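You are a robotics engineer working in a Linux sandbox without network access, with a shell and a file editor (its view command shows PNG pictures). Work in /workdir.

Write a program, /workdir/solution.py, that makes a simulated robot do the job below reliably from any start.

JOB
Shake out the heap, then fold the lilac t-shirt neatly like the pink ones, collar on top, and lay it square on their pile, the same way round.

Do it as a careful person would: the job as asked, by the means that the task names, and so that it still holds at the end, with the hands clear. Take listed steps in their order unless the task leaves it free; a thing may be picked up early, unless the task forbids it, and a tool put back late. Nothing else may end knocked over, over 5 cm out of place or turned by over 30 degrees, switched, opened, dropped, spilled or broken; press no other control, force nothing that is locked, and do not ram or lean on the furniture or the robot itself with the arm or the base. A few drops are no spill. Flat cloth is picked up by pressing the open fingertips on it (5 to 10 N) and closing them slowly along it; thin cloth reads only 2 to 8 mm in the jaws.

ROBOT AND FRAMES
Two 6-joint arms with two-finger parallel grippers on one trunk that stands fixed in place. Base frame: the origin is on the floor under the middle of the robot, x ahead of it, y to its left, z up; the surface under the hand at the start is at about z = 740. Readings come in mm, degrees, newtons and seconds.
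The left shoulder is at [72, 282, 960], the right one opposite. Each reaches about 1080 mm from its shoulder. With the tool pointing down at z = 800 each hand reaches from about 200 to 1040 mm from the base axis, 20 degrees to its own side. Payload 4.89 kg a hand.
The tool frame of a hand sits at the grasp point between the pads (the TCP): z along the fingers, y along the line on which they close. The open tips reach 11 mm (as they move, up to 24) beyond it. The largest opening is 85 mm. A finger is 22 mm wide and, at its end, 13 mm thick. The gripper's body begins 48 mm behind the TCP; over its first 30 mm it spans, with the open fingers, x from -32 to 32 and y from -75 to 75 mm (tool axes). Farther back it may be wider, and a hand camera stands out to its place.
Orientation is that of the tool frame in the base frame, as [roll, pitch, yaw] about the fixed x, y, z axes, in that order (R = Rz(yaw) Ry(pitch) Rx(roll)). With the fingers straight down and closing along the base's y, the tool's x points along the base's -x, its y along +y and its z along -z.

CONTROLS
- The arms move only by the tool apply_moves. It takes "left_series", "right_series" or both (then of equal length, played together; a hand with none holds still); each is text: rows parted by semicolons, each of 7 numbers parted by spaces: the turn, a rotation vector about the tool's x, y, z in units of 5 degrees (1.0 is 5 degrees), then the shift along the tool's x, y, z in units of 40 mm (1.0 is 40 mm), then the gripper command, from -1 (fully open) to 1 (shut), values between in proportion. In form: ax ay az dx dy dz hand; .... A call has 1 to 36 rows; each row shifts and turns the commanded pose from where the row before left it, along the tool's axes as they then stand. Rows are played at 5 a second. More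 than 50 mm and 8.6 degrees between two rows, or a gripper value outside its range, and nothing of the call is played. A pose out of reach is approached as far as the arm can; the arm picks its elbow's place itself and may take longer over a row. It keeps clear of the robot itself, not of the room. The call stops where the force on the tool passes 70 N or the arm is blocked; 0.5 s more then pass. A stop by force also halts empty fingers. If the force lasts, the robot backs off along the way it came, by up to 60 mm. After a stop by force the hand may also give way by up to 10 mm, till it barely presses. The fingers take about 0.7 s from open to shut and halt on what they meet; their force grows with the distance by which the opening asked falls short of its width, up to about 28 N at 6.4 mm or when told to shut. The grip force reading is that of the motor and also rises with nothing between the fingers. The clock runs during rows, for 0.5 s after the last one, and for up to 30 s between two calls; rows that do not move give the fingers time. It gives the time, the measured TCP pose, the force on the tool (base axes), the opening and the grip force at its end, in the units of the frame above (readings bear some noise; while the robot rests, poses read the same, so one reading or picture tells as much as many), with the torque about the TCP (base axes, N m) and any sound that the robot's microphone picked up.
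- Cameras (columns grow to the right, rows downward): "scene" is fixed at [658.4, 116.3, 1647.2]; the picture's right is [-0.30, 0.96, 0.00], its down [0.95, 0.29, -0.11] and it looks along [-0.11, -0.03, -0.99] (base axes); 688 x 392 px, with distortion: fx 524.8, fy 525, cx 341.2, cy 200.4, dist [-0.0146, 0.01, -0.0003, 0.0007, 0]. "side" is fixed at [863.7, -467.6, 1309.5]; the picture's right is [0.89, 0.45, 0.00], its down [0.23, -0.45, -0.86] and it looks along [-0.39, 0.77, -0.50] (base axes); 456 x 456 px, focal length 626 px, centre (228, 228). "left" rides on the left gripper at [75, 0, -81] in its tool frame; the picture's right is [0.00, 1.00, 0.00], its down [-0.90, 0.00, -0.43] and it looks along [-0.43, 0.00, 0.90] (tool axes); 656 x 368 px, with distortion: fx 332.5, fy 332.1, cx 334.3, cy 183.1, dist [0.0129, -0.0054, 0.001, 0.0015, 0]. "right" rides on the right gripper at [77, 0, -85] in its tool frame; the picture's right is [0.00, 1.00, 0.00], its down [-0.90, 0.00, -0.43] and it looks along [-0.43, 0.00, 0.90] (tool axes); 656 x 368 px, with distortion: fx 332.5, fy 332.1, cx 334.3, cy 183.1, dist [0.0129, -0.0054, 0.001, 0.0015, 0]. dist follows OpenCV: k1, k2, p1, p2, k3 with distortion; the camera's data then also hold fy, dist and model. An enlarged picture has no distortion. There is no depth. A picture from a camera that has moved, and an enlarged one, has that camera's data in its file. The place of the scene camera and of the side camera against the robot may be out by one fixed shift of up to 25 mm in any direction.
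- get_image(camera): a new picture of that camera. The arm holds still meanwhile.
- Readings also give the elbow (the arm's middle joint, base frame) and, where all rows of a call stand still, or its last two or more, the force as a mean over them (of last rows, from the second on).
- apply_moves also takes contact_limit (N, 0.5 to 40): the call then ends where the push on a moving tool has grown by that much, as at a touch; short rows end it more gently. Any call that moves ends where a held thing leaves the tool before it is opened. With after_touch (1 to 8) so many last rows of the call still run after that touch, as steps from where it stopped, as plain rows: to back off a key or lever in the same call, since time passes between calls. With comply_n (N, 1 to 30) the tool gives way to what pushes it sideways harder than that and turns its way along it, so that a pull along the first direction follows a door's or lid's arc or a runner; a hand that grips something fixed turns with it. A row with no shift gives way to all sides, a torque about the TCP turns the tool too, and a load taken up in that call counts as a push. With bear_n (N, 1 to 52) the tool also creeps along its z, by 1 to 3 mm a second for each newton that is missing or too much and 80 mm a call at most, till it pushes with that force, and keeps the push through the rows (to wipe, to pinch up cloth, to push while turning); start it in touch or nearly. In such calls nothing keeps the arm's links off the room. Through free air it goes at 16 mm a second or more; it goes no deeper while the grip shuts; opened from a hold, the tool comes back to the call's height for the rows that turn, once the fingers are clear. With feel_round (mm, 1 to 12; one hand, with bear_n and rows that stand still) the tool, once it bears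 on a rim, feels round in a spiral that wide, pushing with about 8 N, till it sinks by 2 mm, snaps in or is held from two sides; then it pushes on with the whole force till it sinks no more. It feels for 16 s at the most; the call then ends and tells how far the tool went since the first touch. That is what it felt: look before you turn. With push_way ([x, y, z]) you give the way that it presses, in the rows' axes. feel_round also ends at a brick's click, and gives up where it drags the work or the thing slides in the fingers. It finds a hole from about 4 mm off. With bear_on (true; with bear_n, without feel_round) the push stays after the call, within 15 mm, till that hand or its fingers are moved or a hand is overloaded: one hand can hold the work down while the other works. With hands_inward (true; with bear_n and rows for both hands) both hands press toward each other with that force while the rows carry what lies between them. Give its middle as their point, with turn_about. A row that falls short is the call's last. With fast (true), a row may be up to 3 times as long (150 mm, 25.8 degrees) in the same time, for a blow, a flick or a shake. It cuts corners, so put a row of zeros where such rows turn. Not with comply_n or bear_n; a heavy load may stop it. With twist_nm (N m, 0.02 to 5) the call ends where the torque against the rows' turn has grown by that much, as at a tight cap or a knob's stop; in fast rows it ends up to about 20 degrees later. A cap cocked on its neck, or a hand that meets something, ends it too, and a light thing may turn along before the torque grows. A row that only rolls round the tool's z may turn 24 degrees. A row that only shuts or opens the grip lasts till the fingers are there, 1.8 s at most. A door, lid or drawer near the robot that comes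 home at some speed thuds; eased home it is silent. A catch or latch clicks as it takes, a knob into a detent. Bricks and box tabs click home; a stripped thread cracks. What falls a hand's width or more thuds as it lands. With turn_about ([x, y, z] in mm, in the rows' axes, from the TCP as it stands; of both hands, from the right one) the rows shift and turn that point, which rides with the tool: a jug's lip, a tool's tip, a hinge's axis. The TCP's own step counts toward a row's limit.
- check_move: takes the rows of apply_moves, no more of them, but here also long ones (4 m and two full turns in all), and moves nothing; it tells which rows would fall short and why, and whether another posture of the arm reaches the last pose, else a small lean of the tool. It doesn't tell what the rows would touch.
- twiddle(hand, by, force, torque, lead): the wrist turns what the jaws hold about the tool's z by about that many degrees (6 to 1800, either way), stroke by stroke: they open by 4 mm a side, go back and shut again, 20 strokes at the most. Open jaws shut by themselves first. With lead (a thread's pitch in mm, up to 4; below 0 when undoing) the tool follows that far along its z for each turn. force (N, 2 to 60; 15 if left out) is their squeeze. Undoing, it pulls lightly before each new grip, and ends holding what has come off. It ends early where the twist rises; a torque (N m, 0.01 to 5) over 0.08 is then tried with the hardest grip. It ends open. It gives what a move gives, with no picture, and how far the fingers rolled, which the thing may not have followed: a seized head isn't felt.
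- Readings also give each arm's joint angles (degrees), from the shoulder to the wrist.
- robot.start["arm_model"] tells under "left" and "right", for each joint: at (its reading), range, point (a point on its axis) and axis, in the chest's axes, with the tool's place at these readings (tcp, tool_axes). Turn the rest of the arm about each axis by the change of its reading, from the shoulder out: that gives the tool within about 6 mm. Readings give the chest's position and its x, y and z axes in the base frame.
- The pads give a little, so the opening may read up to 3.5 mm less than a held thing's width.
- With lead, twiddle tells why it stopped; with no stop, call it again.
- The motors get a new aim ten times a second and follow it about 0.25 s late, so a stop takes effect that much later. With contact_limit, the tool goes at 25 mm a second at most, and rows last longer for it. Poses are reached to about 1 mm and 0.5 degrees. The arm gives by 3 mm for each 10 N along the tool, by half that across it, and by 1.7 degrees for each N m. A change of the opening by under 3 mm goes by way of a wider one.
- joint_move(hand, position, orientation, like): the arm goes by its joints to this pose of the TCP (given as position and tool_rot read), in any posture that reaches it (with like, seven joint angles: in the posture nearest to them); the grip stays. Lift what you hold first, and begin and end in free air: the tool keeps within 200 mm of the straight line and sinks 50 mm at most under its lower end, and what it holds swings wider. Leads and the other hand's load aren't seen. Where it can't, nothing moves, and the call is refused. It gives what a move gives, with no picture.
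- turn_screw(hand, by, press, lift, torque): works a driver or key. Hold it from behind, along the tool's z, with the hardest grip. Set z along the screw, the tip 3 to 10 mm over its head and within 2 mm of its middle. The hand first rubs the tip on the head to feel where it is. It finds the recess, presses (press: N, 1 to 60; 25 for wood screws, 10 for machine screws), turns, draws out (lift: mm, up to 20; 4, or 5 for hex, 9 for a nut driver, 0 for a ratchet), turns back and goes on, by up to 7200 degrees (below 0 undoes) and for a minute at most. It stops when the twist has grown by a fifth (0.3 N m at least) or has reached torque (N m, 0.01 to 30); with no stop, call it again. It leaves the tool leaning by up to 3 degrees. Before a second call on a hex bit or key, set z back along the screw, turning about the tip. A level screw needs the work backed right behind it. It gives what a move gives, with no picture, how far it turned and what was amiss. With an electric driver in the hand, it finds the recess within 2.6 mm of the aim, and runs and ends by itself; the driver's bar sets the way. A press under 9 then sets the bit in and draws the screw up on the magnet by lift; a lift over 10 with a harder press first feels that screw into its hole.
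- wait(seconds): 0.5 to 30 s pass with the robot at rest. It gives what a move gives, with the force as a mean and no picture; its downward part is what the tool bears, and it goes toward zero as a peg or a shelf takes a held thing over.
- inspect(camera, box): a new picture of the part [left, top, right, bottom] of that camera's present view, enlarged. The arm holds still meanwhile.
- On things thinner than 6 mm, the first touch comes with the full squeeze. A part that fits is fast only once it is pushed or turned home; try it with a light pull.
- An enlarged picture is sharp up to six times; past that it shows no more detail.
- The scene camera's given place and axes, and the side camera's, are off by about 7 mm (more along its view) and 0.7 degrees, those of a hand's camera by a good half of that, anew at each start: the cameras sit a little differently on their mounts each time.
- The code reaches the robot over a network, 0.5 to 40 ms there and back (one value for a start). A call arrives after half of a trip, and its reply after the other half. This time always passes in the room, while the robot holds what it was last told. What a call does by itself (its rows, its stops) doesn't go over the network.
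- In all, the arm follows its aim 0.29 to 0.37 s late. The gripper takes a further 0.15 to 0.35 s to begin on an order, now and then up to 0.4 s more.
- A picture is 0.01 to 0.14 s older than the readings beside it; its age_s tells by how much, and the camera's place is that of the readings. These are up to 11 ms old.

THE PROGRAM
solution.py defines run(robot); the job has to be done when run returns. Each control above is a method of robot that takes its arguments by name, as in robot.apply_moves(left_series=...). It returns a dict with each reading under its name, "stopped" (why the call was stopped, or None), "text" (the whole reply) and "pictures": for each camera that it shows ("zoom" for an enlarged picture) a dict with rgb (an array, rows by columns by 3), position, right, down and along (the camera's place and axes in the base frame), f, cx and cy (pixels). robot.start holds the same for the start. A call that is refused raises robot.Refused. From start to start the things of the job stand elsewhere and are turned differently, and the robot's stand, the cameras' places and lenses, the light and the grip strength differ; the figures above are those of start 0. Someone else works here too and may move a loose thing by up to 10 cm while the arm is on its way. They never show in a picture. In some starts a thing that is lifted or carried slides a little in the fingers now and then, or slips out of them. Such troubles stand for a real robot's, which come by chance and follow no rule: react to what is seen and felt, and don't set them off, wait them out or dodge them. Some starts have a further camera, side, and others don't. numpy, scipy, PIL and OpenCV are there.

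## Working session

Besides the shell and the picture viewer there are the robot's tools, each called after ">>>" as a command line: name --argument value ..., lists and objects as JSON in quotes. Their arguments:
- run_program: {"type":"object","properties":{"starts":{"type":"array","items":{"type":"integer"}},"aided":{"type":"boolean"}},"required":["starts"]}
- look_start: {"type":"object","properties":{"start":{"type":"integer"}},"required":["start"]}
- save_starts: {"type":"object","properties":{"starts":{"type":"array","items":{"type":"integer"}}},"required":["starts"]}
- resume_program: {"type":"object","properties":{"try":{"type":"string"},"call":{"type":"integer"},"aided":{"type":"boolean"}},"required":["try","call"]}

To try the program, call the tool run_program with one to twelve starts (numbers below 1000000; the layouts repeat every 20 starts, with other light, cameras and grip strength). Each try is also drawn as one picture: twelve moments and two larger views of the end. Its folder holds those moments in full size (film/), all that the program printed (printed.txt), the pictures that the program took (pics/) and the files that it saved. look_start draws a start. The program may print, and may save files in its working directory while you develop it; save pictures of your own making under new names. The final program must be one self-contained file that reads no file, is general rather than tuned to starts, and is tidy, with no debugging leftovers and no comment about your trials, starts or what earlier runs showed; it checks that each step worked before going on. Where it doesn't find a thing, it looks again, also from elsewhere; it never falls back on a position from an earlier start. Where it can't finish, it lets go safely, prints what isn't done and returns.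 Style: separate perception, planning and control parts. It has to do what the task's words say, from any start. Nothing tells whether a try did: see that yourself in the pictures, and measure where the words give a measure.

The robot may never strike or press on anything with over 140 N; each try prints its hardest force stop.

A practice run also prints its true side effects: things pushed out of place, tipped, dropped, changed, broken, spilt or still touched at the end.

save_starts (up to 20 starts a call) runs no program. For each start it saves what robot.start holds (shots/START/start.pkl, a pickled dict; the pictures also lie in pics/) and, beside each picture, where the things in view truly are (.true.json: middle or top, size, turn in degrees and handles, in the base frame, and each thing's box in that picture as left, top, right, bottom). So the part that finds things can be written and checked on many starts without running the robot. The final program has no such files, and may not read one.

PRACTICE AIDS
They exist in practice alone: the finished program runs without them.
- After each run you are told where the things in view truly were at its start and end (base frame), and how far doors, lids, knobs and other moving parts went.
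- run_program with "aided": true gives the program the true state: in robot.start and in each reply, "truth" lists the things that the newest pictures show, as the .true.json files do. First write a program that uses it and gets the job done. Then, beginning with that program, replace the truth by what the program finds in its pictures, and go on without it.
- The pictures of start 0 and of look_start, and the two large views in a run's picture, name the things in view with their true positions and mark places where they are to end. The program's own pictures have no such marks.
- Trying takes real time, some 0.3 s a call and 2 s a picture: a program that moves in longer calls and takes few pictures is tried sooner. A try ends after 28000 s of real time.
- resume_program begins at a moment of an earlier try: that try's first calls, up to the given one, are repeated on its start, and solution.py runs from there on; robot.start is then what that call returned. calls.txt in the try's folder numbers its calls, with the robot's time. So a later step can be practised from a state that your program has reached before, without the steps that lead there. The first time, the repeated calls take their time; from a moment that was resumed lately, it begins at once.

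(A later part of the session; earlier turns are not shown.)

```bash
cd /workdir && cat src/e_control.py src/f_job.py
```

```text
# --------------------------------------------------------------------------
# Control
# --------------------------------------------------------------------------

class Hands:
    """Plays planned ways on the robot and keeps its latest readings."""
    MAX_ROWS = 36

    def __init__(self, robot, planner):
        self.robot, self.planner, self.reading = robot, planner, robot.start
        self.asked = {side: 0.0 if self.opening(side) < 18 else self.opening(side) for side in HANDS}
        self.yaws = {side: planner.arms[side].bearing(robot.start[side + "_position"])
                     + OUTWARD[side] * robot.start[side + "_joint angles"][6] for side in HANDS}
        self.balance = {}

    def opening(self, side):
        return min(float(self.reading[side + "_opening"]), FULL_OPENING)

    def force(self, side):
        return np.array(self.reading[side + "_ft_force"], float)

    def _frame(self, side):
        return (np.array(self.reading[side + "_position"], float),
                Rotation.from_euler("xyz", self.reading[side + "_tool_rot"], degrees=True))

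    def pose(self, side):
        position, rotation = self._frame(side)
        yaw, lean = yaw_and_lean(rotation)
        yaw = self.yaws[side] + wrap(yaw - self.yaws[side])
        return Pose(position + TIP * rotation.apply(UP), yaw, lean, self.asked[side])

    def poses(self):
        return {side: self.pose(side) for side in HANDS}

    def _rows(self, side, poses):
        """The poses as the robot's text of steps, from where the hand is now."""
        position, rotation = self._frame(side)
        rows = []
        for pose in poses:
            turned = pose.rotation()
            target = pose.tip - TIP * turned.apply(UP)
            turn = np.degrees((rotation.inv() * turned).as_rotvec()) / 5
            shift = rotation.inv().apply(target - position) / 40
            grip = np.clip(1 - 2 * pose.opening / FULL_OPENING, -1, 1)
            rows.append(" ".join(f"{value:.4f}" for value in (*turn, *shift, grip)))
            position, rotation = target, turned
        return "; ".join(rows)

    def play(self, tracks, **options):
        """One pose a row for each hand; raises Trouble where the robot stops short."""
        for first in range(0, max(map(len, tracks.values()), default=0), self.MAX_ROWS):
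            part = {side: poses[first:first + self.MAX_ROWS] for side, poses in tracks.items()}
            try:
                self.reading = self.robot.apply_moves(
                    **{side + "_series": self._rows(side, poses) for side, poses in part.items()}, **options)
            except self.robot.Refused as refusal:
                raise Trouble(f"a move was refused: {refusal}") from None
            for side, poses in part.items():
                self.asked[side] = poses[-1].opening
                self.yaws[side] = (self.planner.arms[side].bearing(self.reading[side + "_position"])
                                   + OUTWARD[side] * self.reading[side + "_joint angles"][6])
            if "contact_limit" in options:
                return
            if self.reading["stopped"]:
                raise Trouble(f"a move stopped: {self.reading['stopped']}")
            if "bear_n" not in options and any(distance(self.pose(side).tip, poses[-1].tip) > 25
                                               for side, poses in part.items()):
                raise Trouble("a move fell short")

    @staticmethod
    def _tracks(ways, moving, step):
        """The ways cut into rows of at most step mm; the last row is cut in two, so that the hands ease to a stop."""
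        tracks = {side: [] for side in moving}
        for index in range(1, len(ways[moving[0]])):
            pairs = {side: ways[side][index - 1:index + 1] for side in moving}
            count = 1
            for a, b in pairs.values():
                turn = np.degrees((a.rotation().inv() * b.rotation()).magnitude())
                length = distance(a.tip, b.tip) + np.radians(distance(a.lean, b.lean)) * TIP
                count = max(count, int(np.ceil(max(length / step, turn / (20 if step > 44 else 7.5)) - 0.05)))
            marks = [*range(1, count), *[count - 0.3] * (index == len(ways[moving[0]]) - 1), count]
            for side, (a, b) in pairs.items():
                tracks[side] += [a.between(b, mark / count) for mark in marks]
        return tracks

    def _in_reach(self, tracks):
        """Asks the robot whether it would get through the rows."""
        stride = max(map(len, tracks.values())) // self.MAX_ROWS + 1
        try:
            reply = self.robot.check_move(**{side + "_series": self._rows(side, poses[::-stride][::-1])
                                             for side, poses in tracks.items()})
        except self.robot.Refused:
            return True
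        return all(float(gap) < 12 for gap in re.findall(r"short by ([\d.]+) mm", reply["text"]))

    def move(self, goals, step=90.0):
        """Takes hands through their lists of goals, in rows of at most step mm."""
        for caution, order in itertools.product((0.0, 25.0, 50.0), itertools.permutations(goals)):
            self.planner.caution = caution
            ways, _ = self.planner.plan(self.poses(), {side: goals[side] for side in order})
            self.planner.caution = 0.0
            tracks = self._tracks(ways, list(goals), step)
            if self.planner.rate(ways, list(goals), 1.25) <= self.planner.LIMIT and self._in_reach(tracks):
                return self.play(tracks, **({"fast": True} if step > 44 else {}))
        raise Unreachable("there is no clear way for the arms")

    def holds(self, side):
        """Whether the fingers, told to shut, are kept apart by cloth."""
        return self.asked[side] == 0 and self.opening(side) > 0.8

    def holding(self):
        return [side for side in HANDS if self.holds(side)]

    def check_hold(self, sides):
        for side in sides:
            if not self.holds(side):
                raise Trouble(f"the {side} hand has no hold of the shirt")

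    def carry(self, goals, step=80.0):
        self.move(goals, step)
        self.check_hold(goals)

    def pinch(self, poses, force, slides):
        """From above the poses: presses the open fingertips on the cloth and shuts them along it."""
        self.move({side: [pose.raised(3)] for side, pose in poses.items()}, step=30)
        now = self.poses()
        self.play({side: [replace(now[side], tip=now[side].tip + share * np.r_[slides[side], 0],
                                  opening=(1 - share) * now[side].opening)
                          for share in (0, 0, 0, 0, 0, 0.33, 0.67, 1, 1, 1)] for side in poses}, bear_n=force)
        self.check_hold(poses)

    def shake(self, sides, stroke):
        """Two quick strokes out and back."""
        now = self.poses()
        self.play({side: [replace(now[side], tip=now[side].tip + share * np.asarray(stroke))
                          for share in (1, 1, 0, 0, 1, 1, 0, 0)] for side in sides}, fast=True)
        self.check_hold(sides)

    def stretch(self, widest, pull):
        """Draws the hands apart till the cloth between them is taut."""
        now = self.poses()
        apart = unit(now["left"].tip - now["right"].tip)
        steps = np.arange(6.0, (widest - width_of(now)) / 2, 6.0)
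        if len(steps):
            self.play({side: [replace(now[side], tip=now[side].tip + OUTWARD[side] * step * apart) for step in steps]
                       for side in HANDS}, contact_limit=pull)
            self.check_hold(HANDS)

    def release(self, sides):
        """Opens the fingers a little, then wider as they draw back along themselves."""
        now = self.poses()
        self.play({side: [replace(now[side], tip=now[side].tip - back * now[side].rotation().apply(UP),
                                  opening=max(opening, now[side].opening))
                          for back, opening in ((0, 22), (12, 32), (40, 45))] for side in sides})

    def look(self, side):
        """A new view from a hand's camera, in the colour balance of its first one."""
        reply = self.robot.get_image(camera=side)
        picture = reply["pictures"][side]
        view = View(picture, finger_mask(picture, self.reading, side))
        if side not in self.balance:
            self.balance[side] = colour_balance(view)
        return replace(view, balance=self.balance[side])


# --------------------------------------------------------------------------
# The job
# --------------------------------------------------------------------------

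@dataclass
class Lay:
    """How the shirt was last laid down: by which kind of hold, and where the hands let go."""
    kind: str = "heap"
    ends: dict = field(default_factory=dict)
    by_corner: bool = False


class Job:
    """Round by round: looks, checks that the last step worked, and takes the next one or starts over."""
    MAX_ROUNDS = 60
    MAX_FAILURES = 12
    STAGES = ("shaken out flat", "folded on one side", "folded on both sides", "folded in half", "laid on the pile")

    def __init__(self, robot):
        self.room = Room()
        self.planner = Planner(robot.start, self.room)
        self.hands = Hands(robot, self.planner)
        self.lane = self.frame = None
        self.lay = Lay()
        self.stage = 0  # how many folds and placings lie behind
        self.misses = 0  # empty pinches in a row
        self.two_handed = 0  # two-handed lifts in a row
        self.corrections = 0  # times that the bundle was laid again
        self.aim = np.zeros(2)  # the shift that those have shown to be needed

    def first_in_reach(self, steps):
        """Takes the first of the steps for which the arms find a way; one that has taken hold is not passed over."""
        holding = self.hands.holding()
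        for step, *details in steps:
            try:
                return step(*details)
            except Unreachable:
                if self.hands.holding() != holding:
                    raise
        raise Unreachable("the arms find no way")

    # Looking

    def look_from(self, **poses):
        """The named hands' views from these poses; if they must, they lean otherwise or go one after the other."""
        def go(turns, may_lean):
            for sides in turns:
                now = self.hands.poses()
                self.hands.move({side: [now[side].raised(max(TABLE_Z + 150 - now[side].tip[2], 0)),
                                        replace(poses[side], may_lean=may_lean)] for side in sides}, step=120)
        singly = [(go, [[side] for side in order], True) for order in itertools.permutations(poses)]
        self.first_in_reach([(go, [poses], False), (go, [poses], True), *singly])
        return [self.hands.look(side) for side in poses]

    def find_table(self):
        """Looks back along the table for its edge and the wall, from more places if need be."""
        views = []
        for x, y, height, lean in ((490, 280, 440, -20), (420, 240, 400, -20),
                                   (580, 290, 400, -14), (500, 200, 330, -20)):
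            views += self.look_from(left=vantage((x, y), height, lean, 10),
                                    right=vantage((x + 50, y - 300), height - 50, lean - 10))
            edge = find_edge(views)
            wall = edge and find_wall(views, edge)
            if wall:
                self.room.edge, self.room.wall = edge, wall
                return views
        raise Trouble("the table's edge and the wall were not found")

    def survey(self):
        """Finds the table, the pile and any basket, from more places if need be, and picks the lane."""
        room = self.room
        views = self.find_table()
        for shift in ((0, 0), (130, 0), (0, -130), (0, 130), (-90, 0)):
            views += self.look_from(left=vantage((room.edge + 150 + shift[0], room.wall - 270), 460),
                                    right=vantage(np.add((room.edge + 130, room.wall - 900), shift), 420))
            room.basket = room.basket or find_basket(views, room)
            room.pile = room.pile or find_pile(views[-1:]) or self.look_for_pile(pink_patch(views)[0])
            if room.pile and room.basket:
                break
        if not room.pile:
            raise Trouble("the pink pile was not found")
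        self.lane = choose_lane(room)

    def look_for_pile(self, pink):
        if area(pink) > 3000:
            return find_pile(self.look_from(right=vantage(places(pink).mean(0) - [100, 0], 420)))
        return None

    def look_round(self):
        """Views of the basket and the pile; notes where either has been moved."""
        room = self.room
        views = self.look_from(left=vantage((room.edge + 150, room.wall - 270), 460),
                               right=vantage(room.pile.centre - [100, 0], 420))
        pile, basket = find_pile(views[1:]), find_basket(views, room)
        if room.update(pile, basket):
            self.lane = choose_lane(room)
        return views

    def overview(self):
        """The shirt's outline; where it is not wholly in sight, from more places."""
        height = (6.0, 7.0, 10.0, 18.0)[self.stage]
        spare = self.look_round()
        x, y = max(self.room.edge + 80, 420), self.lane.point(200, 0)[1]
        views = []
        for ahead in (0, 170):
            views += self.look_from(**{side: vantage((x + ahead, y + 135 * OUTWARD[side]), 490 - ahead / 2, -3)
                                       for side in HANDS})
            if wholly_seen(views, height):
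                break
            views += spare
            spare = []
        return Silhouette(views, height)

    # Taking hold

    def rest_pose(self, side):
        y = self.room.wall - 260 if side == "left" else -420
        return Pose(at((self.room.edge + 20, y), 440), 20 * OUTWARD[side], opening=FULL_OPENING)

    def take(self, choices, afterwards):
        """Pinches the cloth at the best of the choices; returns the hands' poses and that choice."""
        idle = {side: self.rest_pose(side) for side in HANDS}
        poses, grips = self.planner.choose_grips(choices, idle, afterwards)
        self.hands.move({side: [poses[side].raised(150, may_lean=True), poses[side].raised(60)] if side in poses
                         else [idle[side]] * 2 for side in HANDS}, step=110)
        force = max(grip.force for grip in grips.values()) + min(self.misses, 2)
        self.misses += 1
        slides = {side: closing_slide(pose, grips[side]) for side, pose in poses.items()}
        self.hands.pinch(poses, min(force, 10), slides)
        self.misses = 0
        return {side: self.hands.pose(side) for side in poses}, grips

    def tip_grip(self, shape, tip):
        return tip_grip(shape, self.room, tip, 15 + 8 * min(self.misses, 3))

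    def put_down(self, sides, kind, **known):
        self.lay = Lay(kind, {side: self.hands.pose(side).tip[:2] for side in sides}, **known)
        self.two_handed = self.two_handed + 1 if len(sides) == 2 else 0
        self.hands.release(sides)

    def let_go(self):
        """Lowers whatever the hands hold onto the table and opens them."""
        sides = self.hands.holding()
        now = self.hands.poses()
        try:
            if any(now[side].tip[2] > TABLE_Z + 130 for side in sides):
                spots = {side: self.lane.point(200, 150 * OUTWARD[side] * (len(sides) - 1)) for side in sides}
                self.hands.move({side: [held(now[side], spots[side], max(now[side].tip[2] - TABLE_Z - 100, 150)),
                                        held(now[side], spots[side], 70)] if side in sides
                                 else [now[side].raised(30), self.rest_pose(side)] for side in HANDS})
        except Trouble as trouble:
            print(f"Letting go where the hands are: {trouble}.")
        try:
            self.hands.release([side for side in HANDS if now[side].opening == 0])
        except Trouble as trouble:
            print(f"The hands did not draw back: {trouble}.")

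    # Shaking the shirt out

    def hang_by_one(self, shape, tip, by_corner):
        """Shakes the shirt out by one place, so that a corner drops lowest, and trails it over the table."""
        def ways(poses):
            return [eased(part, self.planner.arms) for part in hang_by_one(poses["left"], self.room)]
        poses, _ = self.take([{"left": self.tip_grip(shape, tip)}], lambda poses, _: joined(*ways(poses)))
        self.lay = Lay()
        up, down = ways(poses)
        self.hands.carry(up, 100)
        self.hands.shake(["left"], [0, 0, -90])
        self.hands.carry(down, 70)
        self.put_down(["left"], "one", by_corner=by_corner)

    def hang_by_two(self, shape, tips, kind, drop=355.0, either_way=True):
        """Shakes the shirt out by two places, the first in the left hand, and lays its lower part flat."""
        grips = [self.tip_grip(shape, tip) for tip in tips]

        def up(poses):
            return eased(hang_by_two(poses, self.lane, drop), self.planner.arms)

        def down(poses):
            return eased(trail_lengthwise(poses, self.lane, self.room, drop), self.planner.arms)
        poses, _ = self.take(hand_orders(grips)[:1 + either_way],
                             lambda poses, _: joined(up(poses), down(ends_of(up(poses)))))
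        self.lay = Lay()
        self.hands.carry(up(poses), 100)
        self.hands.stretch(540, 2.5)
        self.hands.shake(HANDS, [0, 0, -70])
        self.hands.carry(down(self.hands.poses()), 70)
        self.put_down(HANDS, kind)

    def hang_by_hem(self, frame, corners, swapped, leeway):
        """Shakes the shirt out by the hem's corners and lays it in the lane, collar towards the robot."""
        grips = []
        for corner, side in zip(corners, SIDES):
            xy = corner + mirrored(HEM_GRIP - HEM + 2 - 5 * self.misses, side) @ frame.axes()
            grips.append(Grip(np.maximum(xy, [self.room.edge + 16, -np.inf]), frame.angle - 90 * side, leeway,
                              self.room.surface(xy)))

        def way(poses, _):
            up = hang_by_hem(poses, self.lane)
            return joined(up, trail_by_hem(ends_of(up), self.lane, 15))
        poses, _ = self.take([hand_orders(grips)[swapped]], way)
        self.lay = Lay()
        self.hands.carry(hang_by_hem(poses, self.lane), 100)
        self.hands.stretch(335, 2.0)
        self.hands.shake(HANDS, [0, 0, -50])
        self.first_in_reach((self.hands.carry, trail_by_hem(self.hands.poses(), self.lane, slack), 60)
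                            for slack in (0, 15, 30))
        self.put_down(HANDS, "hem")

    def lifts_by_landmarks(self, shape, frame):
        """Holding one end flattens the other, so the ends take turns, each in the hands that bring the face down."""
        corners, sleeves = hem_corners(shape, frame), sleeve_tips(shape, frame)
        face_up = shows_print(shape, frame)
        hem_gap, sleeve_gap = shortfall(frame, corners, HEM), shortfall(frame, sleeves, CUFF_TOP)
        drop = HEM[0] + 5 - max(frame.local(sleeves)[:, 0].mean(), 60)
        hem_is_better = hem_gap < max(sleeve_gap, 70) and not (face_up and sleeve_gap < 200)
        hem_next = {"hem": False, "sleeves": True}.get(self.lay.kind, hem_is_better)
        for swapped in (face_up, not face_up):
            by_hem = [(self.hang_by_hem, frame, corners, swapped, leeway) for leeway in (30.0, 90.0) if hem_gap < 300]
            by_sleeves = [(self.hang_by_two, shape, sleeves[::-1] if swapped else sleeves, "sleeves", drop, False)]
            yield from by_hem + by_sleeves if hem_next else by_sleeves + by_hem

    def lifts(self, shape, frame):
        """The ways to lift the shirt next, the most promising first."""
        lay = self.lay
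        if self.misses < 3:
            if (frame or lay.kind == "hem") and self.two_handed < 8:
                yield from self.lifts_by_landmarks(shape, frame or self.lane)
            if lay.kind in ("two", "sleeves") and self.two_handed < 4:
                yield self.hang_by_two, shape, find_free_edge(shape, lay.ends), "two", 400.0
            if lay.kind == "one":
                top = lay.ends["left"]
                tail = shape.rim[np.linalg.norm(shape.rim - top, axis=1).argmax()]
                if lay.by_corner and distance(top, tail) > 380:
                    yield self.hang_by_two, shape, [shape.extreme(top - shape.middle, top, 50), tail], "two"
                yield self.hang_by_one, shape, tail, True
        tips = outliers(shape, self.room, lay.ends.values())
        skip = max(self.misses - 2, 0) % len(tips)
        for tip in tips[skip:] + tips[:skip]:
            yield self.hang_by_one, shape, tip, shape.area > 100000

    # Folding and placing

    def fold(self, moves):
        """Each move is a grip, and the place and height to which the cloth that it holds is turned over."""
        def way(poses, chosen):
            return {side: fold_arc(poses[side], grip.xy, end, landing)
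                    for side in HANDS for grip, end, landing in moves if grip is chosen[side]}
        self.hands.carry(way(*self.take(hand_orders([move[0] for move in moves]), way)), 40)
        self.put_down(HANDS, "fold")

    def place(self, shape, grips, short):
        """Carries the bundle by its fold and lays it on the pile."""
        length = 2 * distance(bundle_middle(shape, self.frame), self.frame.centre)
        target = Frame(self.room.pile.centre + self.aim, self.room.pile.angle)

        def ways(poses):
            return lay_on_pile(poses, self.frame, length, target, short)
        poses, _ = self.take([dict(zip(HANDS, sorted(grips, key=lambda grip: -grip.xy[1])))],
                             lambda poses, _: joined(*ways(poses)))
        up, down = ways(poses)
        self.hands.carry(up, 60)
        self.hands.carry(down, 40)
        self.put_down(HANDS, "pile")

    def advance(self, shape):
        """The next fold or the placing; the outer fingers come down on the cloth where there is no room beside it."""
        beyonds = np.array([6, -8, -20]) - 4 * self.misses
        if self.stage < 2:
            steps = ((self.fold, side_fold(shape, self.frame, SIDES[self.stage], beyond)) for beyond in beyonds)
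        elif self.stage == 2:
            steps = ((self.fold, half_fold(shape, self.frame, beyond)) for beyond in beyonds)
        else:
            steps = ((self.place, shape, bundle_grips(shape, self.frame, self.room, beyond + 2), short)
                     for beyond in beyonds for short in (0, 18, 35, 55))
        self.first_in_reach(steps)
        self.stage = min(self.stage + 1, 4)

    def start_over(self, reason):
        print(f"Starting over: {reason}.")
        self.stage, self.lay, self.corrections, self.aim = 0, Lay(), 0, np.zeros(2)

    def settle(self):
        """Whether the shirt lies neatly and square on the pile; if it is neat but not square, it is laid again."""
        pile, height = self.room.pile, PILE_HEIGHT + 16
        views = self.look_from(left=self.rest_pose("left"), right=vantage(pile.centre - [60, 0], 400))[1:]
        moved = pile_shift(views, pile)
        pile.centre = pile.centre + moved
        shape = Silhouette(views, height) if wholly_seen(views, height) and self.corrections < 4 else None
        self.frame = shape and check_on_pile(shape, pile)
        if not self.frame:
            self.start_over("the shirt did not come down neatly")
            return False
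        off, skew = bundle_middle(shape, self.frame) - pile.point(10, 0), wrap(self.frame.angle + 180 - pile.angle)
        if max(np.abs(pile.axes() @ off).max() / 22, abs(skew) / 9) < 1 + 0.25 * self.corrections:
            return True
        self.corrections += 1
        self.aim = np.clip(self.aim - 0.5 * (off + moved), -20, 20)
        self.advance(shape)
        return False

    def take_round(self):
        """One look and one step; true once the job is done."""
        if not self.lane:
            self.survey()
        if self.stage == 4:
            return self.settle()
        shape = self.overview()
        found = find_shirt(shape) if self.stage == 0 else None
        if self.stage == 0:
            self.frame = found and check_flat(shape, found, self.lane)
        else:
            self.frame = (check_first_side, check_second_side, check_bundle)[self.stage - 1](shape, self.frame)
        if self.frame and self.misses < 4:
            try:
                self.advance(shape)
                return False
            except Unreachable:
                if self.hands.holding():
                    raise
        if self.stage > 0:
            self.start_over(f"the shirt is not neatly {self.STAGES[self.stage]}")
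        self.first_in_reach(self.lifts(shape, found))
        return False

    def work(self):
        """True once the job is done; false where the rounds are used up or too many fail in a row."""
        failures = 0
        for _ in range(self.MAX_ROUNDS):
            try:
                if self.take_round():
                    return True
                failures = 0
            except Trouble as trouble:
                print(f"A step failed: {trouble}.")
                self.let_go()
                failures += 1
                if failures == self.MAX_FAILURES:
                    break
        return False

    def run(self):
        try:
            if self.work():
                print("Done: the lilac shirt lies folded on the pile.")
                return
        except Exception as error:
            print(f"Giving up: {error}.")
            self.let_go()
        print(f"Not done: the shirt is not neatly {', nor '.join(self.STAGES[self.stage:])}.")


def run(robot):
    Job(robot).run()
```

```bash
cd /workdir && cat src/d_plan.py src/d_plan2.py
```

```text
# --------------------------------------------------------------------------
# Planning: arms
# --------------------------------------------------------------------------

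@dataclass
class Pose:
    """Where the shut fingertips are, how the hand is turned, the opening asked, and whether the lean is free."""
    tip: np.ndarray
    yaw: float
    lean: np.ndarray = field(default_factory=lambda: np.zeros(2))
    opening: float = 0.0
    may_lean: bool = True

    def between(self, other, share):
        def mix(a, b):
            return a + share * (np.asarray(b, float) - a)
        return replace(other, tip=mix(self.tip, other.tip), yaw=float(mix(self.yaw, other.yaw)),
                       lean=mix(self.lean, other.lean))

    def raised(self, by, **changes):
        return replace(self, tip=self.tip + by * UP, **changes)

    def rotation(self):
        return tool_rotation(self.yaw, self.lean)[0]


def width_of(poses):
    return distance(poses["left"].tip[:2], poses["right"].tip[:2])


def ends_of(ways):
    return {side: way[-1] for side, way in ways.items()}


def facing_of(poses):
    """The heading square to the line between the hands, counted the way round that the arms are crossed."""
    def square(back):
        left, right = (poses[side].tip - back * poses[side].rotation().apply(UP) for side in HANDS)
        return wrap(heading(left - right) - 90)
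    return square(300) + wrap(square(0) - square(300))


def stages(starts, ends, both):
    """Poses of the two hands on the way to their ends; where both move and turn far, they go round each other."""
    turn = facing_of(ends) - facing_of(starts)
    circling = both and abs(turn) > 70
    count = max(max(distance(ends[side].tip, starts[side].tip) / 130, abs(ends[side].yaw - starts[side].yaw) / 45,
                    circling * abs(turn) / 30, 1) for side in HANDS)
    for share in np.linspace(0, 1, int(np.ceil(count)) + 1)[1:-1]:
        poses = {side: starts[side].between(ends[side], share) for side in HANDS}
        middle = Frame((poses["left"].tip + poses["right"].tip)[:2] / 2, facing_of(starts) + share * turn)
        half = ((1 - share) * width_of(starts) + share * width_of(ends)) / 2
        for side, pose in poses.items():
            if circling:
                pose.tip[:2] = middle.point(0, OUTWARD[side] * half)
            if distance(ends[side].tip, starts[side].tip) > 1:
                pose.may_lean = True
        yield poses
    yield ends


@dataclass
class Grip:
    """A place to pinch: the fingers close along the heading, give or take the leeway."""
    xy: np.ndarray
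    closing: float
    leeway: float = 0.0
    height: float = 0.0
    opening: float = 40.0
    force: float = 6.0
    roll: float = 0.0


class Arm:
    """Kinematics of one arm, and a hull of spheres round its links; the last spheres are the fingers."""
    UPPER, FORE, INSET, WRIST, HAND = 425.0, 392.0, 134.0, 100.0, 242.0
    RADII = np.array([62, 62, 70, 72, 64] + [50] * 4 + [48] * 3 + [46] * 5
                     + [42, 28, 28, 32, 26, 17, 17, 12, 12], float)
    FINGERS = 4

    def __init__(self, side, start):
        self.out = OUTWARD[side]
        self.base = np.add(start["chest position"], start["arm_model"][side]["point"][0])

    def bearing(self, xy):
        """The heading of the arm's plane when the hand is over this place."""
        reach = np.asarray(xy[:2]) - self.base[:2]
        return heading(reach) + self.out * np.degrees(np.arcsin(min(self.INSET / np.linalg.norm(reach), 1)))

    def posture(self, tips, yaws, leans, openings):
        """For each pose: how strained the joints are (0 is at ease), and the hull's centres."""
        frames = tool_rotation(yaws, leans).as_matrix()
        x, y, z = frames[..., 0], frames[..., 1], frames[..., 2]
        tcp = tips - TIP * z
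        centre = tcp - self.HAND * z
        reach = centre - self.base
        radius = np.maximum(np.hypot(reach[:, 0], reach[:, 1]), self.INSET + 1)
        turn = np.arctan2(reach[:, 1], reach[:, 0]) + self.out * np.arcsin(self.INSET / radius)
        ahead = np.c_[np.cos(turn), np.sin(turn), np.zeros(len(turn))]
        axis = np.cross(UP, ahead)
        link = np.cross(z, axis)
        link /= np.maximum(np.linalg.norm(link, axis=1, keepdims=True), 1e-6)
        wrist = reach - self.WRIST * link
        u, v = np.sum(wrist * ahead, 1), wrist[:, 2]
        span = np.hypot(u, v)
        cosine = (span ** 2 + self.UPPER ** 2 - self.FORE ** 2) / (2 * self.UPPER * span)
        shoulder = np.arctan2(u, v) - np.arccos(np.clip(cosine, -1, 1))
        elbow = self.base + self.UPPER * (np.sin(shoulder)[:, None] * ahead + np.cos(shoulder)[:, None] * UP)
        wrist = self.base + u[:, None] * ahead + v[:, None] * UP
        fore = wrist - elbow
        pitch = np.degrees(np.arctan2(np.sum(fore * ahead, 1), fore[:, 2])
                           - np.arctan2(np.sum(link * ahead, 1), link[:, 2])) + 90
        swing = np.degrees(np.arcsin(np.clip(np.sum(z * axis, 1), -1, 1)))
        roll = np.degrees(np.arctan2(np.sum(np.cross(-link, x) * z, 1), -np.sum(link * x, 1)))
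        expected = np.degrees(turn) - yaws
        roll = expected + wrap(roll - expected)
        strain = np.max([(span - 780) / 30, (330 - span) / 60, (np.abs(swing) - 50) / 18, (np.abs(roll) - 155) / 15,
                         (pitch - 195) / 20, (15 - pitch) / 20, (260 - radius) / 50], axis=0)
        inward = -self.out * axis
        hull = [self.base + 138 * inward + share * (elbow - self.base) for share in (0.25, 0.5, 0.75)]
        hull += [elbow + 150 * inward, elbow + 20 * inward]
        hull += [elbow + 7 * inward + share * fore for share in (0.2, 0.4, 0.6, 0.8)]
        hull += [wrist + step * inward for step in (-10, 65, 134)]
        hull += [centre - 115 * link, centre - 50 * link, centre - 28 * z, centre + 40 * z, centre + 105 * z]
        half = np.reshape(openings, (-1, 1)) / 2
        hull += [tcp - 85 * z] + [tcp - 60 * z + sign * (34 + half / 3) * y for sign in (1, -1)]
        hull += [tcp - 88 * z + 80 * x, tcp - 85 * z - 48 * x]
        hull += [tcp + ahead * z + sign * (half + out) * y for ahead, out in ((-18, 10), (12, 5)) for sign in (1, -1)]
        return np.maximum(strain, 0), np.stack(hull, 1)


class Planner:
    """Picks the hands' lean along given ways so that the arms reach and stay clear.

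    A risk is 0 where there is room to spare and reaches the limit where there is just enough.
    """
    LEANS = np.array([[0.0, 0.0]] + [size * direction(angle) for size in (10, 20, 30, 40, 52, 64, 76)
                                     for angle in range(0, 360, 20)])
    PITCHES = np.array([0.0, 8, -8, 16, -16, 24, -24, 32, -32, 40, -40])
    LIMIT = 1.0

    def __init__(self, start, room):
        self.arms = {side: Arm(side, start) for side in HANDS}
        self.room = room
        self.caution = 0.0

    def _options(self, pose):
        if not pose.may_lean:
            return np.array([pose.lean], float)
        return np.vstack([pose.lean, self.LEANS])

    def _room_risk(self, hull):
        radii, room = Arm.RADII, self.room
        finger = np.arange(len(radii)) >= len(radii) - Arm.FINGERS
        sill = np.where(hull[..., 0] < 350, 45, 0)
        risk = [(70 - (room.wall - sill - hull[..., 1] - radii)) / 50,
                (60 - (room.edge + 800 - hull[..., 0] - radii)) / 40]
        over_table = np.hypot(np.maximum(room.edge - hull[..., 0], 0), np.maximum(hull[..., 2] - TABLE_Z, 0))
        risk.append(np.where(finger, 0, (14 - (over_table - radii)) / 12))
        if room.pile is not None:
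            beside = finger & (hull[..., 2] < TABLE_Z + room.pile.height)
            risk.append(np.where(beside, (28 - (room.pile.level_gap(hull) - radii)) / 14,
                                 np.where(finger, 0, (12 - (room.pile.gap(hull) - radii)) / 14)))
        if room.basket is not None:
            risk.append((32 - (room.basket.gap(hull) - radii)) / 22)
        return np.maximum(np.max(risk, axis=(0, 2)), 0)

    def _arm_risk(self, hull, other):
        """The risk that the arms meet, for hulls that broadcast against each other."""
        hull, other = hull.astype(np.float32), other.astype(np.float32)
        squares = (np.sum(hull ** 2, -1)[..., :, None] + np.sum(other ** 2, -1)[..., None, :]
                   - 2 * hull @ np.swapaxes(other, -1, -2))
        gaps = np.sqrt(np.maximum(squares, 0)) - (Arm.RADII[:, None] + Arm.RADII).astype(np.float32)
        return np.maximum((55 + self.caution - gaps.min((-1, -2))) / 38, 0)

    @staticmethod
    def _price(risk):
        return 6 * risk ** 2 + 40 * np.maximum(risk - 0.7, 0)

    def _choose_leans(self, side, way, others):
        """Cheapest sequence of leans, by dynamic programming; the first pose stays."""
        total, before, back, options = np.zeros(1), np.array([way[0].lean]), [], []
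        for pose, other in zip(way[1:], others[1:]):
            leans = self._options(pose)
            count = len(leans)
            strain, hull = self.arms[side].posture(np.tile(pose.tip, (count, 1)), np.full(count, pose.yaw), leans,
                                                   pose.opening)
            risk = np.maximum(strain, self._room_risk(hull))
            if other is not None:
                risk = np.maximum(risk, self._arm_risk(hull, other))
            cost = self._price(risk) + np.sum((leans - pose.lean) ** 2, 1) / 40 ** 2
            steps = total + np.sum((leans[:, None] - before) ** 2, -1) / 22 ** 2
            back.append(steps.argmin(1))
            options.append(leans)
            total, before = steps.min(1) + cost, leans
        pick, chosen = int(total.argmin()), []
        for pose, leans, source in zip(way[:0:-1], options[::-1], back[::-1]):
            chosen.append(replace(pose, lean=leans[pick]))
            pick = source[pick]
        return [way[0]] + chosen[::-1]

    def _hull(self, side, way):
        return self.arms[side].posture(np.array([p.tip for p in way]), np.array([p.yaw for p in way]),
                                       np.array([p.lean for p in way]), np.array([p.opening for p in way]))

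    def plan(self, now, goals):
        """Ways of equal length for both hands through their goals, and the worst risk on them."""
        count = len(next(iter(goals.values())))
        ways = {side: [now[side]] for side in HANDS}
        for index in range(count):
            ends = {side: goals[side][index] if side in goals else replace(now[side], may_lean=False) for side in HANDS}
            for poses in stages(ends_of(ways), ends, len(goals) == 2):
                for side in HANDS:
                    ways[side].append(poses[side])
        chosen = {side: ways[side] if side not in goals else None for side in HANDS}
        order = list(goals)
        for side in order + order[:len(order) - 1]:
            other = chosen[OTHER[side]]
            others = [None] * len(ways[side]) if other is None else self._hull(OTHER[side], other)[1]
            chosen[side] = self._choose_leans(side, ways[side], others)
        return chosen, self.rate(chosen, order)

    def rate(self, ways, moving, tolerance=1.0):
        """The worst risk on the ways; a way may start from a tight spot if it gets no tighter.

        The tolerance eases only the limits that the robot also guards: its reach and its own arms.
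        """
        present = self._risk({side: [way[0]] * 2 for side, way in ways.items()}, moving, tolerance)
        return self._risk(ways, moving, tolerance) / max(1.0, present + 0.1)

    def _risk(self, ways, moving, tolerance):
        fine = {side: [a.between(b, share) for a, b in zip(way, way[1:]) for share in (0.5, 1.0)]
                for side, way in ways.items()}
        postures = {side: self._hull(side, fine[side]) for side in HANDS}
        risks = [self._arm_risk(postures["left"][1], postures["right"][1]) / tolerance]
        for side in moving:
            risks += [postures[side][0] / tolerance, self._room_risk(postures[side][1])]
        return float(np.max(risks))

    def _stances(self, side, grip):
        """The hand's possible poses on a grip, with their costs and hulls. Both fingertips stay level."""
        bearing = self.arms[side].bearing(grip.xy)
        poses, costs = [], []
        for deviation, half_turn in itertools.product(np.unique(np.linspace(-1, 1, 7) * grip.leeway), (0, 180)):
            yaw = bearing + wrap(grip.closing + deviation + half_turn - 90 - bearing)
            for pitch in self.PITCHES:
                lowest_edge = 10 * np.sin(np.radians(abs(pitch)))
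                xy = grip.xy + np.clip(pitch / 2, -8, 8) * direction(yaw)
                lean = pitch * direction(yaw) + grip.roll * direction(grip.closing)
                poses.append(Pose(at(xy, grip.height + lowest_edge), yaw, lean, grip.opening, may_lean=False))
                costs.append((pitch / 35) ** 2 + (deviation / 45) ** 2 + ((yaw - bearing) / 110) ** 2)
        strain, hull = self._hull(side, poses)
        risks = np.maximum(strain, self._room_risk(hull))
        best = np.argsort(np.add(costs, self._price(risks)))[:60]
        return [poses[i] for i in best], np.add(costs, self._price(risks))[best], risks[best], hull[best]

    def _stance_sets(self, grips):
        """For each combination of yaws the cheapest poses of the gripping hands, with cost and risk."""
        poses, costs, risks, hulls = zip(*(self._stances(side, grip) for side, grip in grips.items()))
        cost, risk = costs[0], risks[0]
        if len(grips) == 2:
            clash = self._arm_risk(hulls[0][:, None], hulls[1])
            cost = costs[0][:, None] + costs[1] + self._price(clash)
            risk = np.maximum(np.maximum.outer(*risks), clash)
        sets = {}
        for index in zip(*np.unravel_index(np.argsort(cost, axis=None)[:1500], cost.shape)):
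            chosen = {side: options[i] for side, options, i in zip(grips, poses, index)}
            sets.setdefault(tuple(pose.yaw for pose in chosen.values()), (cost[index], risk[index], chosen, grips))
        return list(sets.values())

    def choose_grips(self, choices, idle, afterwards):
        """Of several sets of grips, the one that suits the arms best, there and on the ways afterwards."""
        sets = sorted((entry for grips in choices for entry in self._stance_sets(grips)), key=lambda entry: entry[0])
        rated = []
        for cost, risk, poses, grips in [entry for entry in sets if entry[1] <= self.LIMIT][:8]:
            if rated and cost > min(rated, key=lambda entry: entry[0])[0]:
                break
            later = self.plan({**idle, **poses}, afterwards(poses, grips))[1]
            if later <= self.LIMIT:
                rated.append((cost + self._price(later) / 2, poses, grips))
        if not rated:
            raise Unreachable("the arms cannot get at the cloth there")
        return min(rated, key=lambda entry: entry[0])[1:]


# --------------------------------------------------------------------------
# Planning: what to do with the cloth
# --------------------------------------------------------------------------

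HEM_GRIP = HEM - [8, 14]  # where the fingers hold a corner of the hem
HEM_LANDING = 22.0  # how far below the neck the hem is laid
FOLD_GRIP = 50.0  # how far the bundle's fold settles behind the fingers that lay it down


def choose_lane(room):
    """The frame in which the flat shirt, collar towards the robot, has most room to be folded."""
    best, best_score = None, -np.inf
    necks = np.stack(np.meshgrid(room.edge + np.arange(-20.0, 45, 10),
                                 room.pile.centre[1] + np.arange(250.0, 650, 5)), -1).reshape(-1, 2)
    for angle in np.arange(-20.0, 10.1, 2.5):
        def placed(points):
            return necks[:, None] + Frame(np.zeros(2), angle).world(points)
        rim = placed(WHOLE[::2, 0])
        cuffs = placed([[150, 255], [150, -255]])
        gaps = [room.pile.level_gap(rim), room.pile.level_gap(placed([[450, -195]])) - 10,
                room.pile.level_gap(cuffs) - 10, room.wall - 200 - rim[..., 1], cuffs[..., 0] - room.edge - 30]
        if room.basket:
            gaps += [room.basket.level_gap(rim) - 5, room.basket.level_gap(placed([HEM_GRIP])) - 78]
        score = (np.minimum(np.min([gap.min(1) for gap in gaps], axis=0), 30) - 0.25 * abs(angle)
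                 + 0.1 * (necks[:, 0] - room.edge) - 0.4 * np.maximum(necks[:, 0] - 450, 0))
        if score.max() > best_score:
            best, best_score = Frame(necks[score.argmax()], angle), score.max()
    return best


def vantage(xy, height, lean=0.0, opening=FULL_OPENING):
    """A pose from which a hand's camera looks at the table."""
    return Pose(at(xy, height), 0.0, np.array([lean, 0.0]), opening)


def outliers(shape, room, held_before):
    """The shirt's corners, those first that stick out most and have room round them."""
    tips, fullness = shape.tips()
    scores = np.linalg.norm(tips - shape.middle, axis=1) - 300 * fullness + 2 * np.minimum(room.free(tips), 50)
    for place in held_before:
        scores -= 150 * (np.linalg.norm(tips - place, axis=1) < 80)
    return list(tips[np.argsort(-scores)])


def tip_grip(shape, room, tip, inset):
    """A grip just inside a corner of the shirt, or as much farther in as the fingers need room."""
    inward = shape.inward(tip)
    spots = tip + inset * inward + np.outer(np.arange(0, 90, 5), unit(inward + unit(shape.middle - tip)))
    roomy = (np.abs(room.pile.level_gap(spots)) > 40) & (spots[:, 0] > room.edge + 16) & (sample(shape.gap, spots) < 0)
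    if room.basket:
        roomy &= room.basket.level_gap(spots) > 45
    xy = spots[roomy.argmax()]
    return Grip(xy, heading(inward), 90.0, room.surface(xy) + min(distance(xy, spots[0]) / 4, 10))


def hand_orders(grips):
    return [dict(zip(HANDS, order)) for order in (grips, grips[::-1])]


def closing_slide(pose, grip):
    """The hand follows the closing inwards, so that the inner finger does not drag the cloth."""
    line = direction(pose.yaw + 90)
    return line * (line @ direction(grip.closing)) * 0.4 * grip.opening


def held(pose, xy, height, turn=0.0, lean=(0.0, 0.0)):
    """A pose on the way of a hand that holds cloth; the planner may change its lean."""
    return Pose(at(xy, height), pose.yaw + turn, np.array(lean, float), 0.0)


def pair_way(poses, stations):
    """Ways for two hands that carry the shirt.

    A station is the place between them, the way they face, their height, their distance
    and, if given, their lean forwards.
    """
    return {side: [held(pose, Frame(place, angle).point(0, OUTWARD[side] * width / 2), height, angle - facing_of(poses),
                        sum(lean) * direction(angle))
                   for place, angle, height, width, *lean in stations] for side, pose in poses.items()}


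def joined(*parts):
    return {side: [pose for part in parts for pose in part[side]] for side in parts[0]}


def eased(ways, arms):
    """The ways with no wrist turned far; the cloth twists a little instead."""
    def ease(side, pose):
        bearing = arms[side].bearing(pose.tip)
        return replace(pose, yaw=float(np.clip(pose.yaw, bearing - 100, bearing + 100)))
    return {side: [ease(side, pose) for pose in way] for side, way in ways.items()}


def lift_off(poses, towards, height=170.0):
    """The first station: up from the table, and a part of the way to a place."""
    middle = (poses["left"].tip + poses["right"].tip)[:2] / 2
    return middle + 0.25 * (towards - middle), 0.88 * facing_of(poses), height, 0.9 * width_of(poses)


def hang_by_one(pose, room):
    """The left hand lifts the shirt clear, then trails it out to the left."""
    top = np.array([room.edge + 290, room.wall - 690])
    end = np.array([room.edge + 70, room.wall - 215])
    up = [held(pose, pose.tip[:2] + 0.3 * (top - pose.tip[:2]), 230), held(pose, top, 610)]
    down = [held(pose, top, 570), held(pose, top + 0.62 * (end - top), 270), held(pose, end, 26)]
    return {"left": up}, {"left": down}


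def hang_by_two(poses, lane, drop):
    """Both hands lift the shirt, spread between them, till it hangs clear."""
    top = lane.point(270, 0)
    return pair_way(poses, [lift_off(poses, top), (top, lane.angle / 2, drop + 90, width_of(poses))])


def trail_lengthwise(poses, lane, room, drop):
    """Both hands lay the hanging shirt down towards the robot, so that its lowest part lies flat."""
    width = width_of(poses)
    across = max(range(-40, 61, 5), key=lambda offset: room.free(lane.world(
        [[along, offset + out] for along in (300, 370) for out in (200, -174)])).min() - 0.05 * abs(offset))
    start, end = lane.point(390, across), lane.point(room.edge + 55 - lane.centre[0], across)
    return pair_way(poses, [(start, lane.angle, drop + 35, width), (end, lane.angle / 2, 26, width)])


def hang_by_hem(poses, lane):
    """Both hands lift the shirt by its hem till the collar hangs clear."""
    top = (lane.point(130, 0), lane.angle, 550, width_of(poses))
    return pair_way(poses, [lift_off(poses, lane.point(150, 0)), top])


def trail_by_hem(poses, lane, slack):
    """Both hands lay the hanging shirt in the lane, collar first, with so much slack between them."""
    stations = ((-25, 498), (40, 408), (HEM_GRIP[0] - 40, 36), (HEM_GRIP[0], 8))
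    width = width_of(poses) - slack
    return pair_way(poses, [(lane.point(along, 0), lane.angle, height, width) for along, height in stations])


def edge_grip(frame, edge, inward, opening, beyond=6.0, **more):
    """A grip whose outer finger comes down so far beyond a place on the rim, and the place under its inner finger."""
    inward = np.asarray(inward, float)
    middle = frame.world(edge + (opening / 2 - beyond) * inward)
    return Grip(middle, heading(inward @ frame.axes()), opening=opening, **more), edge + (opening - beyond) * inward


def side_fold(shape, frame, side, beyond):
    """The grips on the sleeve and on the hem of one side, each with the place and height to which it is taken."""
    alongs = np.array([125.0, shape.ends(frame, [125 * side], 1)[0] - 22])
    moves = []
    for along, edge, line, opening, height in zip(alongs, shape.breadths(frame, alongs, side), (107, 103), (40, 34),
                                                  (26, 22) if side > 0 else (34, 24)):
        grip, bitten = edge_grip(frame, np.array([along, side * edge]), [0, -side], opening, beyond, leeway=30.0)
        moves.append((grip, frame.point(along, 2 * side * line - bitten[1]), height))
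    return moves


def half_fold(shape, frame, beyond):
    """The same for the two grips on the hem that lay it behind the collar."""
    moves = []
    for across, edge in zip((72, -72), shape.ends(frame, [72, -72], 1)):
        grip, bitten = edge_grip(frame, np.array([edge, across]), [-1, 0], 46, beyond,
                                 leeway=30.0, height=4.0, force=8.0)
        moves.append((grip, frame.point(HEM_LANDING + edge - bitten[0], across), 38))
    return moves


def fold_arc(pose, start, end, landing):
    """A hand's way from one place on the table over to another, turning the cloth over."""
    radius = distance(start, end) / 2
    way = []
    for angle in (40, 90, 140, 180):
        share = (1 - np.cos(np.radians(angle))) / 2
        height = 4 + 0.8 * radius * np.sin(np.radians(angle)) + (landing - 4) * np.sqrt(share)
        lean = (1 - share) * pose.lean + 35 * share * unit(start - end)
        way.append(held(pose, pose.tip[:2] + share * (end - pose.tip[:2]), height, 0.0, lean))
    return way


def bundle_grips(shape, frame, room, beyond):
    """The two grips on the folded shirt's fold."""
    return [edge_grip(frame, np.array([edge, across]), [-1, 0], 52, beyond, leeway=15.0, force=10.0, roll=12.0,
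                      height=14 + room.surface(frame.point(edge / 2, 0)))[0]
            for across, edge in zip((78, -78), shape.ends(frame, [78, -78], 1))]


def lay_on_pile(poses, bundle, length, target, short):
    """Both hands lift the folded shirt by its fold and trail it over the pile, which brings the collar on top.

    The trail begins so much short of its full reach; beyond what the drag makes up for, the shirt lands nearer.
    """
    width, hang = width_of(poses), length - 15
    far, near = hang + 20 - short, min(35 - short, 0)
    start = (poses["left"].tip + poses["right"].tip) / 2

    def over_bundle(back, rise):
        return start[:2] - back * direction(bundle.angle), facing_of(poses), start[2] - TABLE_Z + rise, width

    def over_pile(along, height, lean):
        return target.point(along + FOLD_GRIP - length / 2, 0), target.angle, PILE_HEIGHT + height, width, lean
    return (pair_way(poses, [over_bundle(50, 110), over_bundle(140, hang + 70), over_pile(far, hang + 45, 10)]),
            pair_way(poses, [over_pile(far, hang + 12, 10), over_pile((far + near) / 2 - 2, hang / 2 + 8, 30),
                             over_pile(near, 24, 50)]))
```

```bash
cd /workdir && cat dev/mockall.sh && (time sh dev/mockall.sh 5) 2>&1 | tail -30
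```

```text
cd /workdir; export OMP_NUM_THREADS=1 OPENBLAS_NUM_THREADS=1
python3 dev/mock.py ${1:-0} 0 1 2 3 4 5 6 7 8 9 > tmp/o1 2>&1 & python3 dev/mock.py ${1:-0} 10 11 12 13 14 15 16 17 18 19 > tmp/o2 2>&1; wait; cat tmp/o1 tmp/o2 | cut -c1-330
0 e501 lane -20,125,-15 t=189 cpu 12 one one two:two two:sleeves hem fold fold fold place place 
1 e399 lane 40,202,-15 t=196 cpu 11 one one two:two two:sleeves hem fold fold fold place place 
2 e397 lane -10,89,-8 t=240 cpu 19 one one two:two two:sleeves hem two:sleeves hem fold fold fold place place 
3 e350 lane 40,180,-18 t=242 cpu 15 one one two:two two:sleeves hem two:sleeves hem fold fold fold place place 
4 e450 lane 0,168,-18 t=235 cpu 14 one one two:two two:sleeves hem two:sleeves hem fold fold fold place place 
5 e400 lane 20,67,-8 t=193 cpu 13 one one two:two two:sleeves hem fold fold fold place place 
6 e450 lane 0,95,-5 t=279 cpu 17 one one two:two two:sleeves hem FAIL-hang_by_two0@183 FAIL-hang_by_hem0@203 FAIL-hang_by_hem0@203 two:sleeves FAIL-hang_by_hem0@203 FAIL-hang_by_hem0@203 two:sleeves FAIL-hang_by_hem0@203 FAIL-hang_by_hem0@203 two:sleeves hem fold fold fold place place {'Not done: the shirt is not neatly laid on 
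7 e451 lane 0,151,-5 t=233 cpu 15 one one two:two two:sleeves hem two:sleeves hem fold fold fold place place 
8 e500 lane -20,94,-2 t=233 cpu 16 one one two:two two:sleeves hem two:sleeves hem fold fold fold place place 
9 e350 lane 20,195,-12 t=189 cpu 10 one one two:two two:sleeves hem fold fold fold place place 
10 e497 lane -20,93,-5 t=192 cpu 12 one one two:two two:sleeves hem fold fold fold place place 
11 e293 lane 30,207,-12 t=196 cpu 11 one one two:two two:sleeves hem fold fold fold place place 
12 e400 lane -20,84,-10 t=189 cpu 13 one one two:two two:sleeves hem fold fold fold place place 
13 e396 lane 30,112,-10 t=240 cpu 15 one one two:two two:sleeves hem two:sleeves hem fold fold fold place place 
14 e352 lane 40,162,-5 t=191 cpu 11 one one two:two two:sleeves hem fold fold fold place place 
15 e500 lane -20,96,-8 t=234 cpu 17 one one two:two two:sleeves hem FAIL-hang_by_two0@183 FAIL-hang_by_hem0@203 FAIL-hang_by_hem0@203 two:sleeves hem fold fold fold place place 
16 e447 lane -10,153,-12 t=187 cpu 12 one one two:two two:sleeves FAIL-hang_by_hem0@203 hem fold fold fold place place 
17 e399 lane 10,137,-18 t=245 cpu 14 one one two:two two:sleeves hem two:sleeves hem fold fold fold place place 
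18 e400 lane 40,155,-10 t=194 cpu 13 one one two:two two:sleeves hem fold fold fold place place 
19 e450 lane 0,185,-12 t=236 cpu 18 one one two:two two:sleeves hem two:sleeves hem fold fold fold place place 

real	2m23.829s
user	4m36.116s
sys	0m3.824s
```

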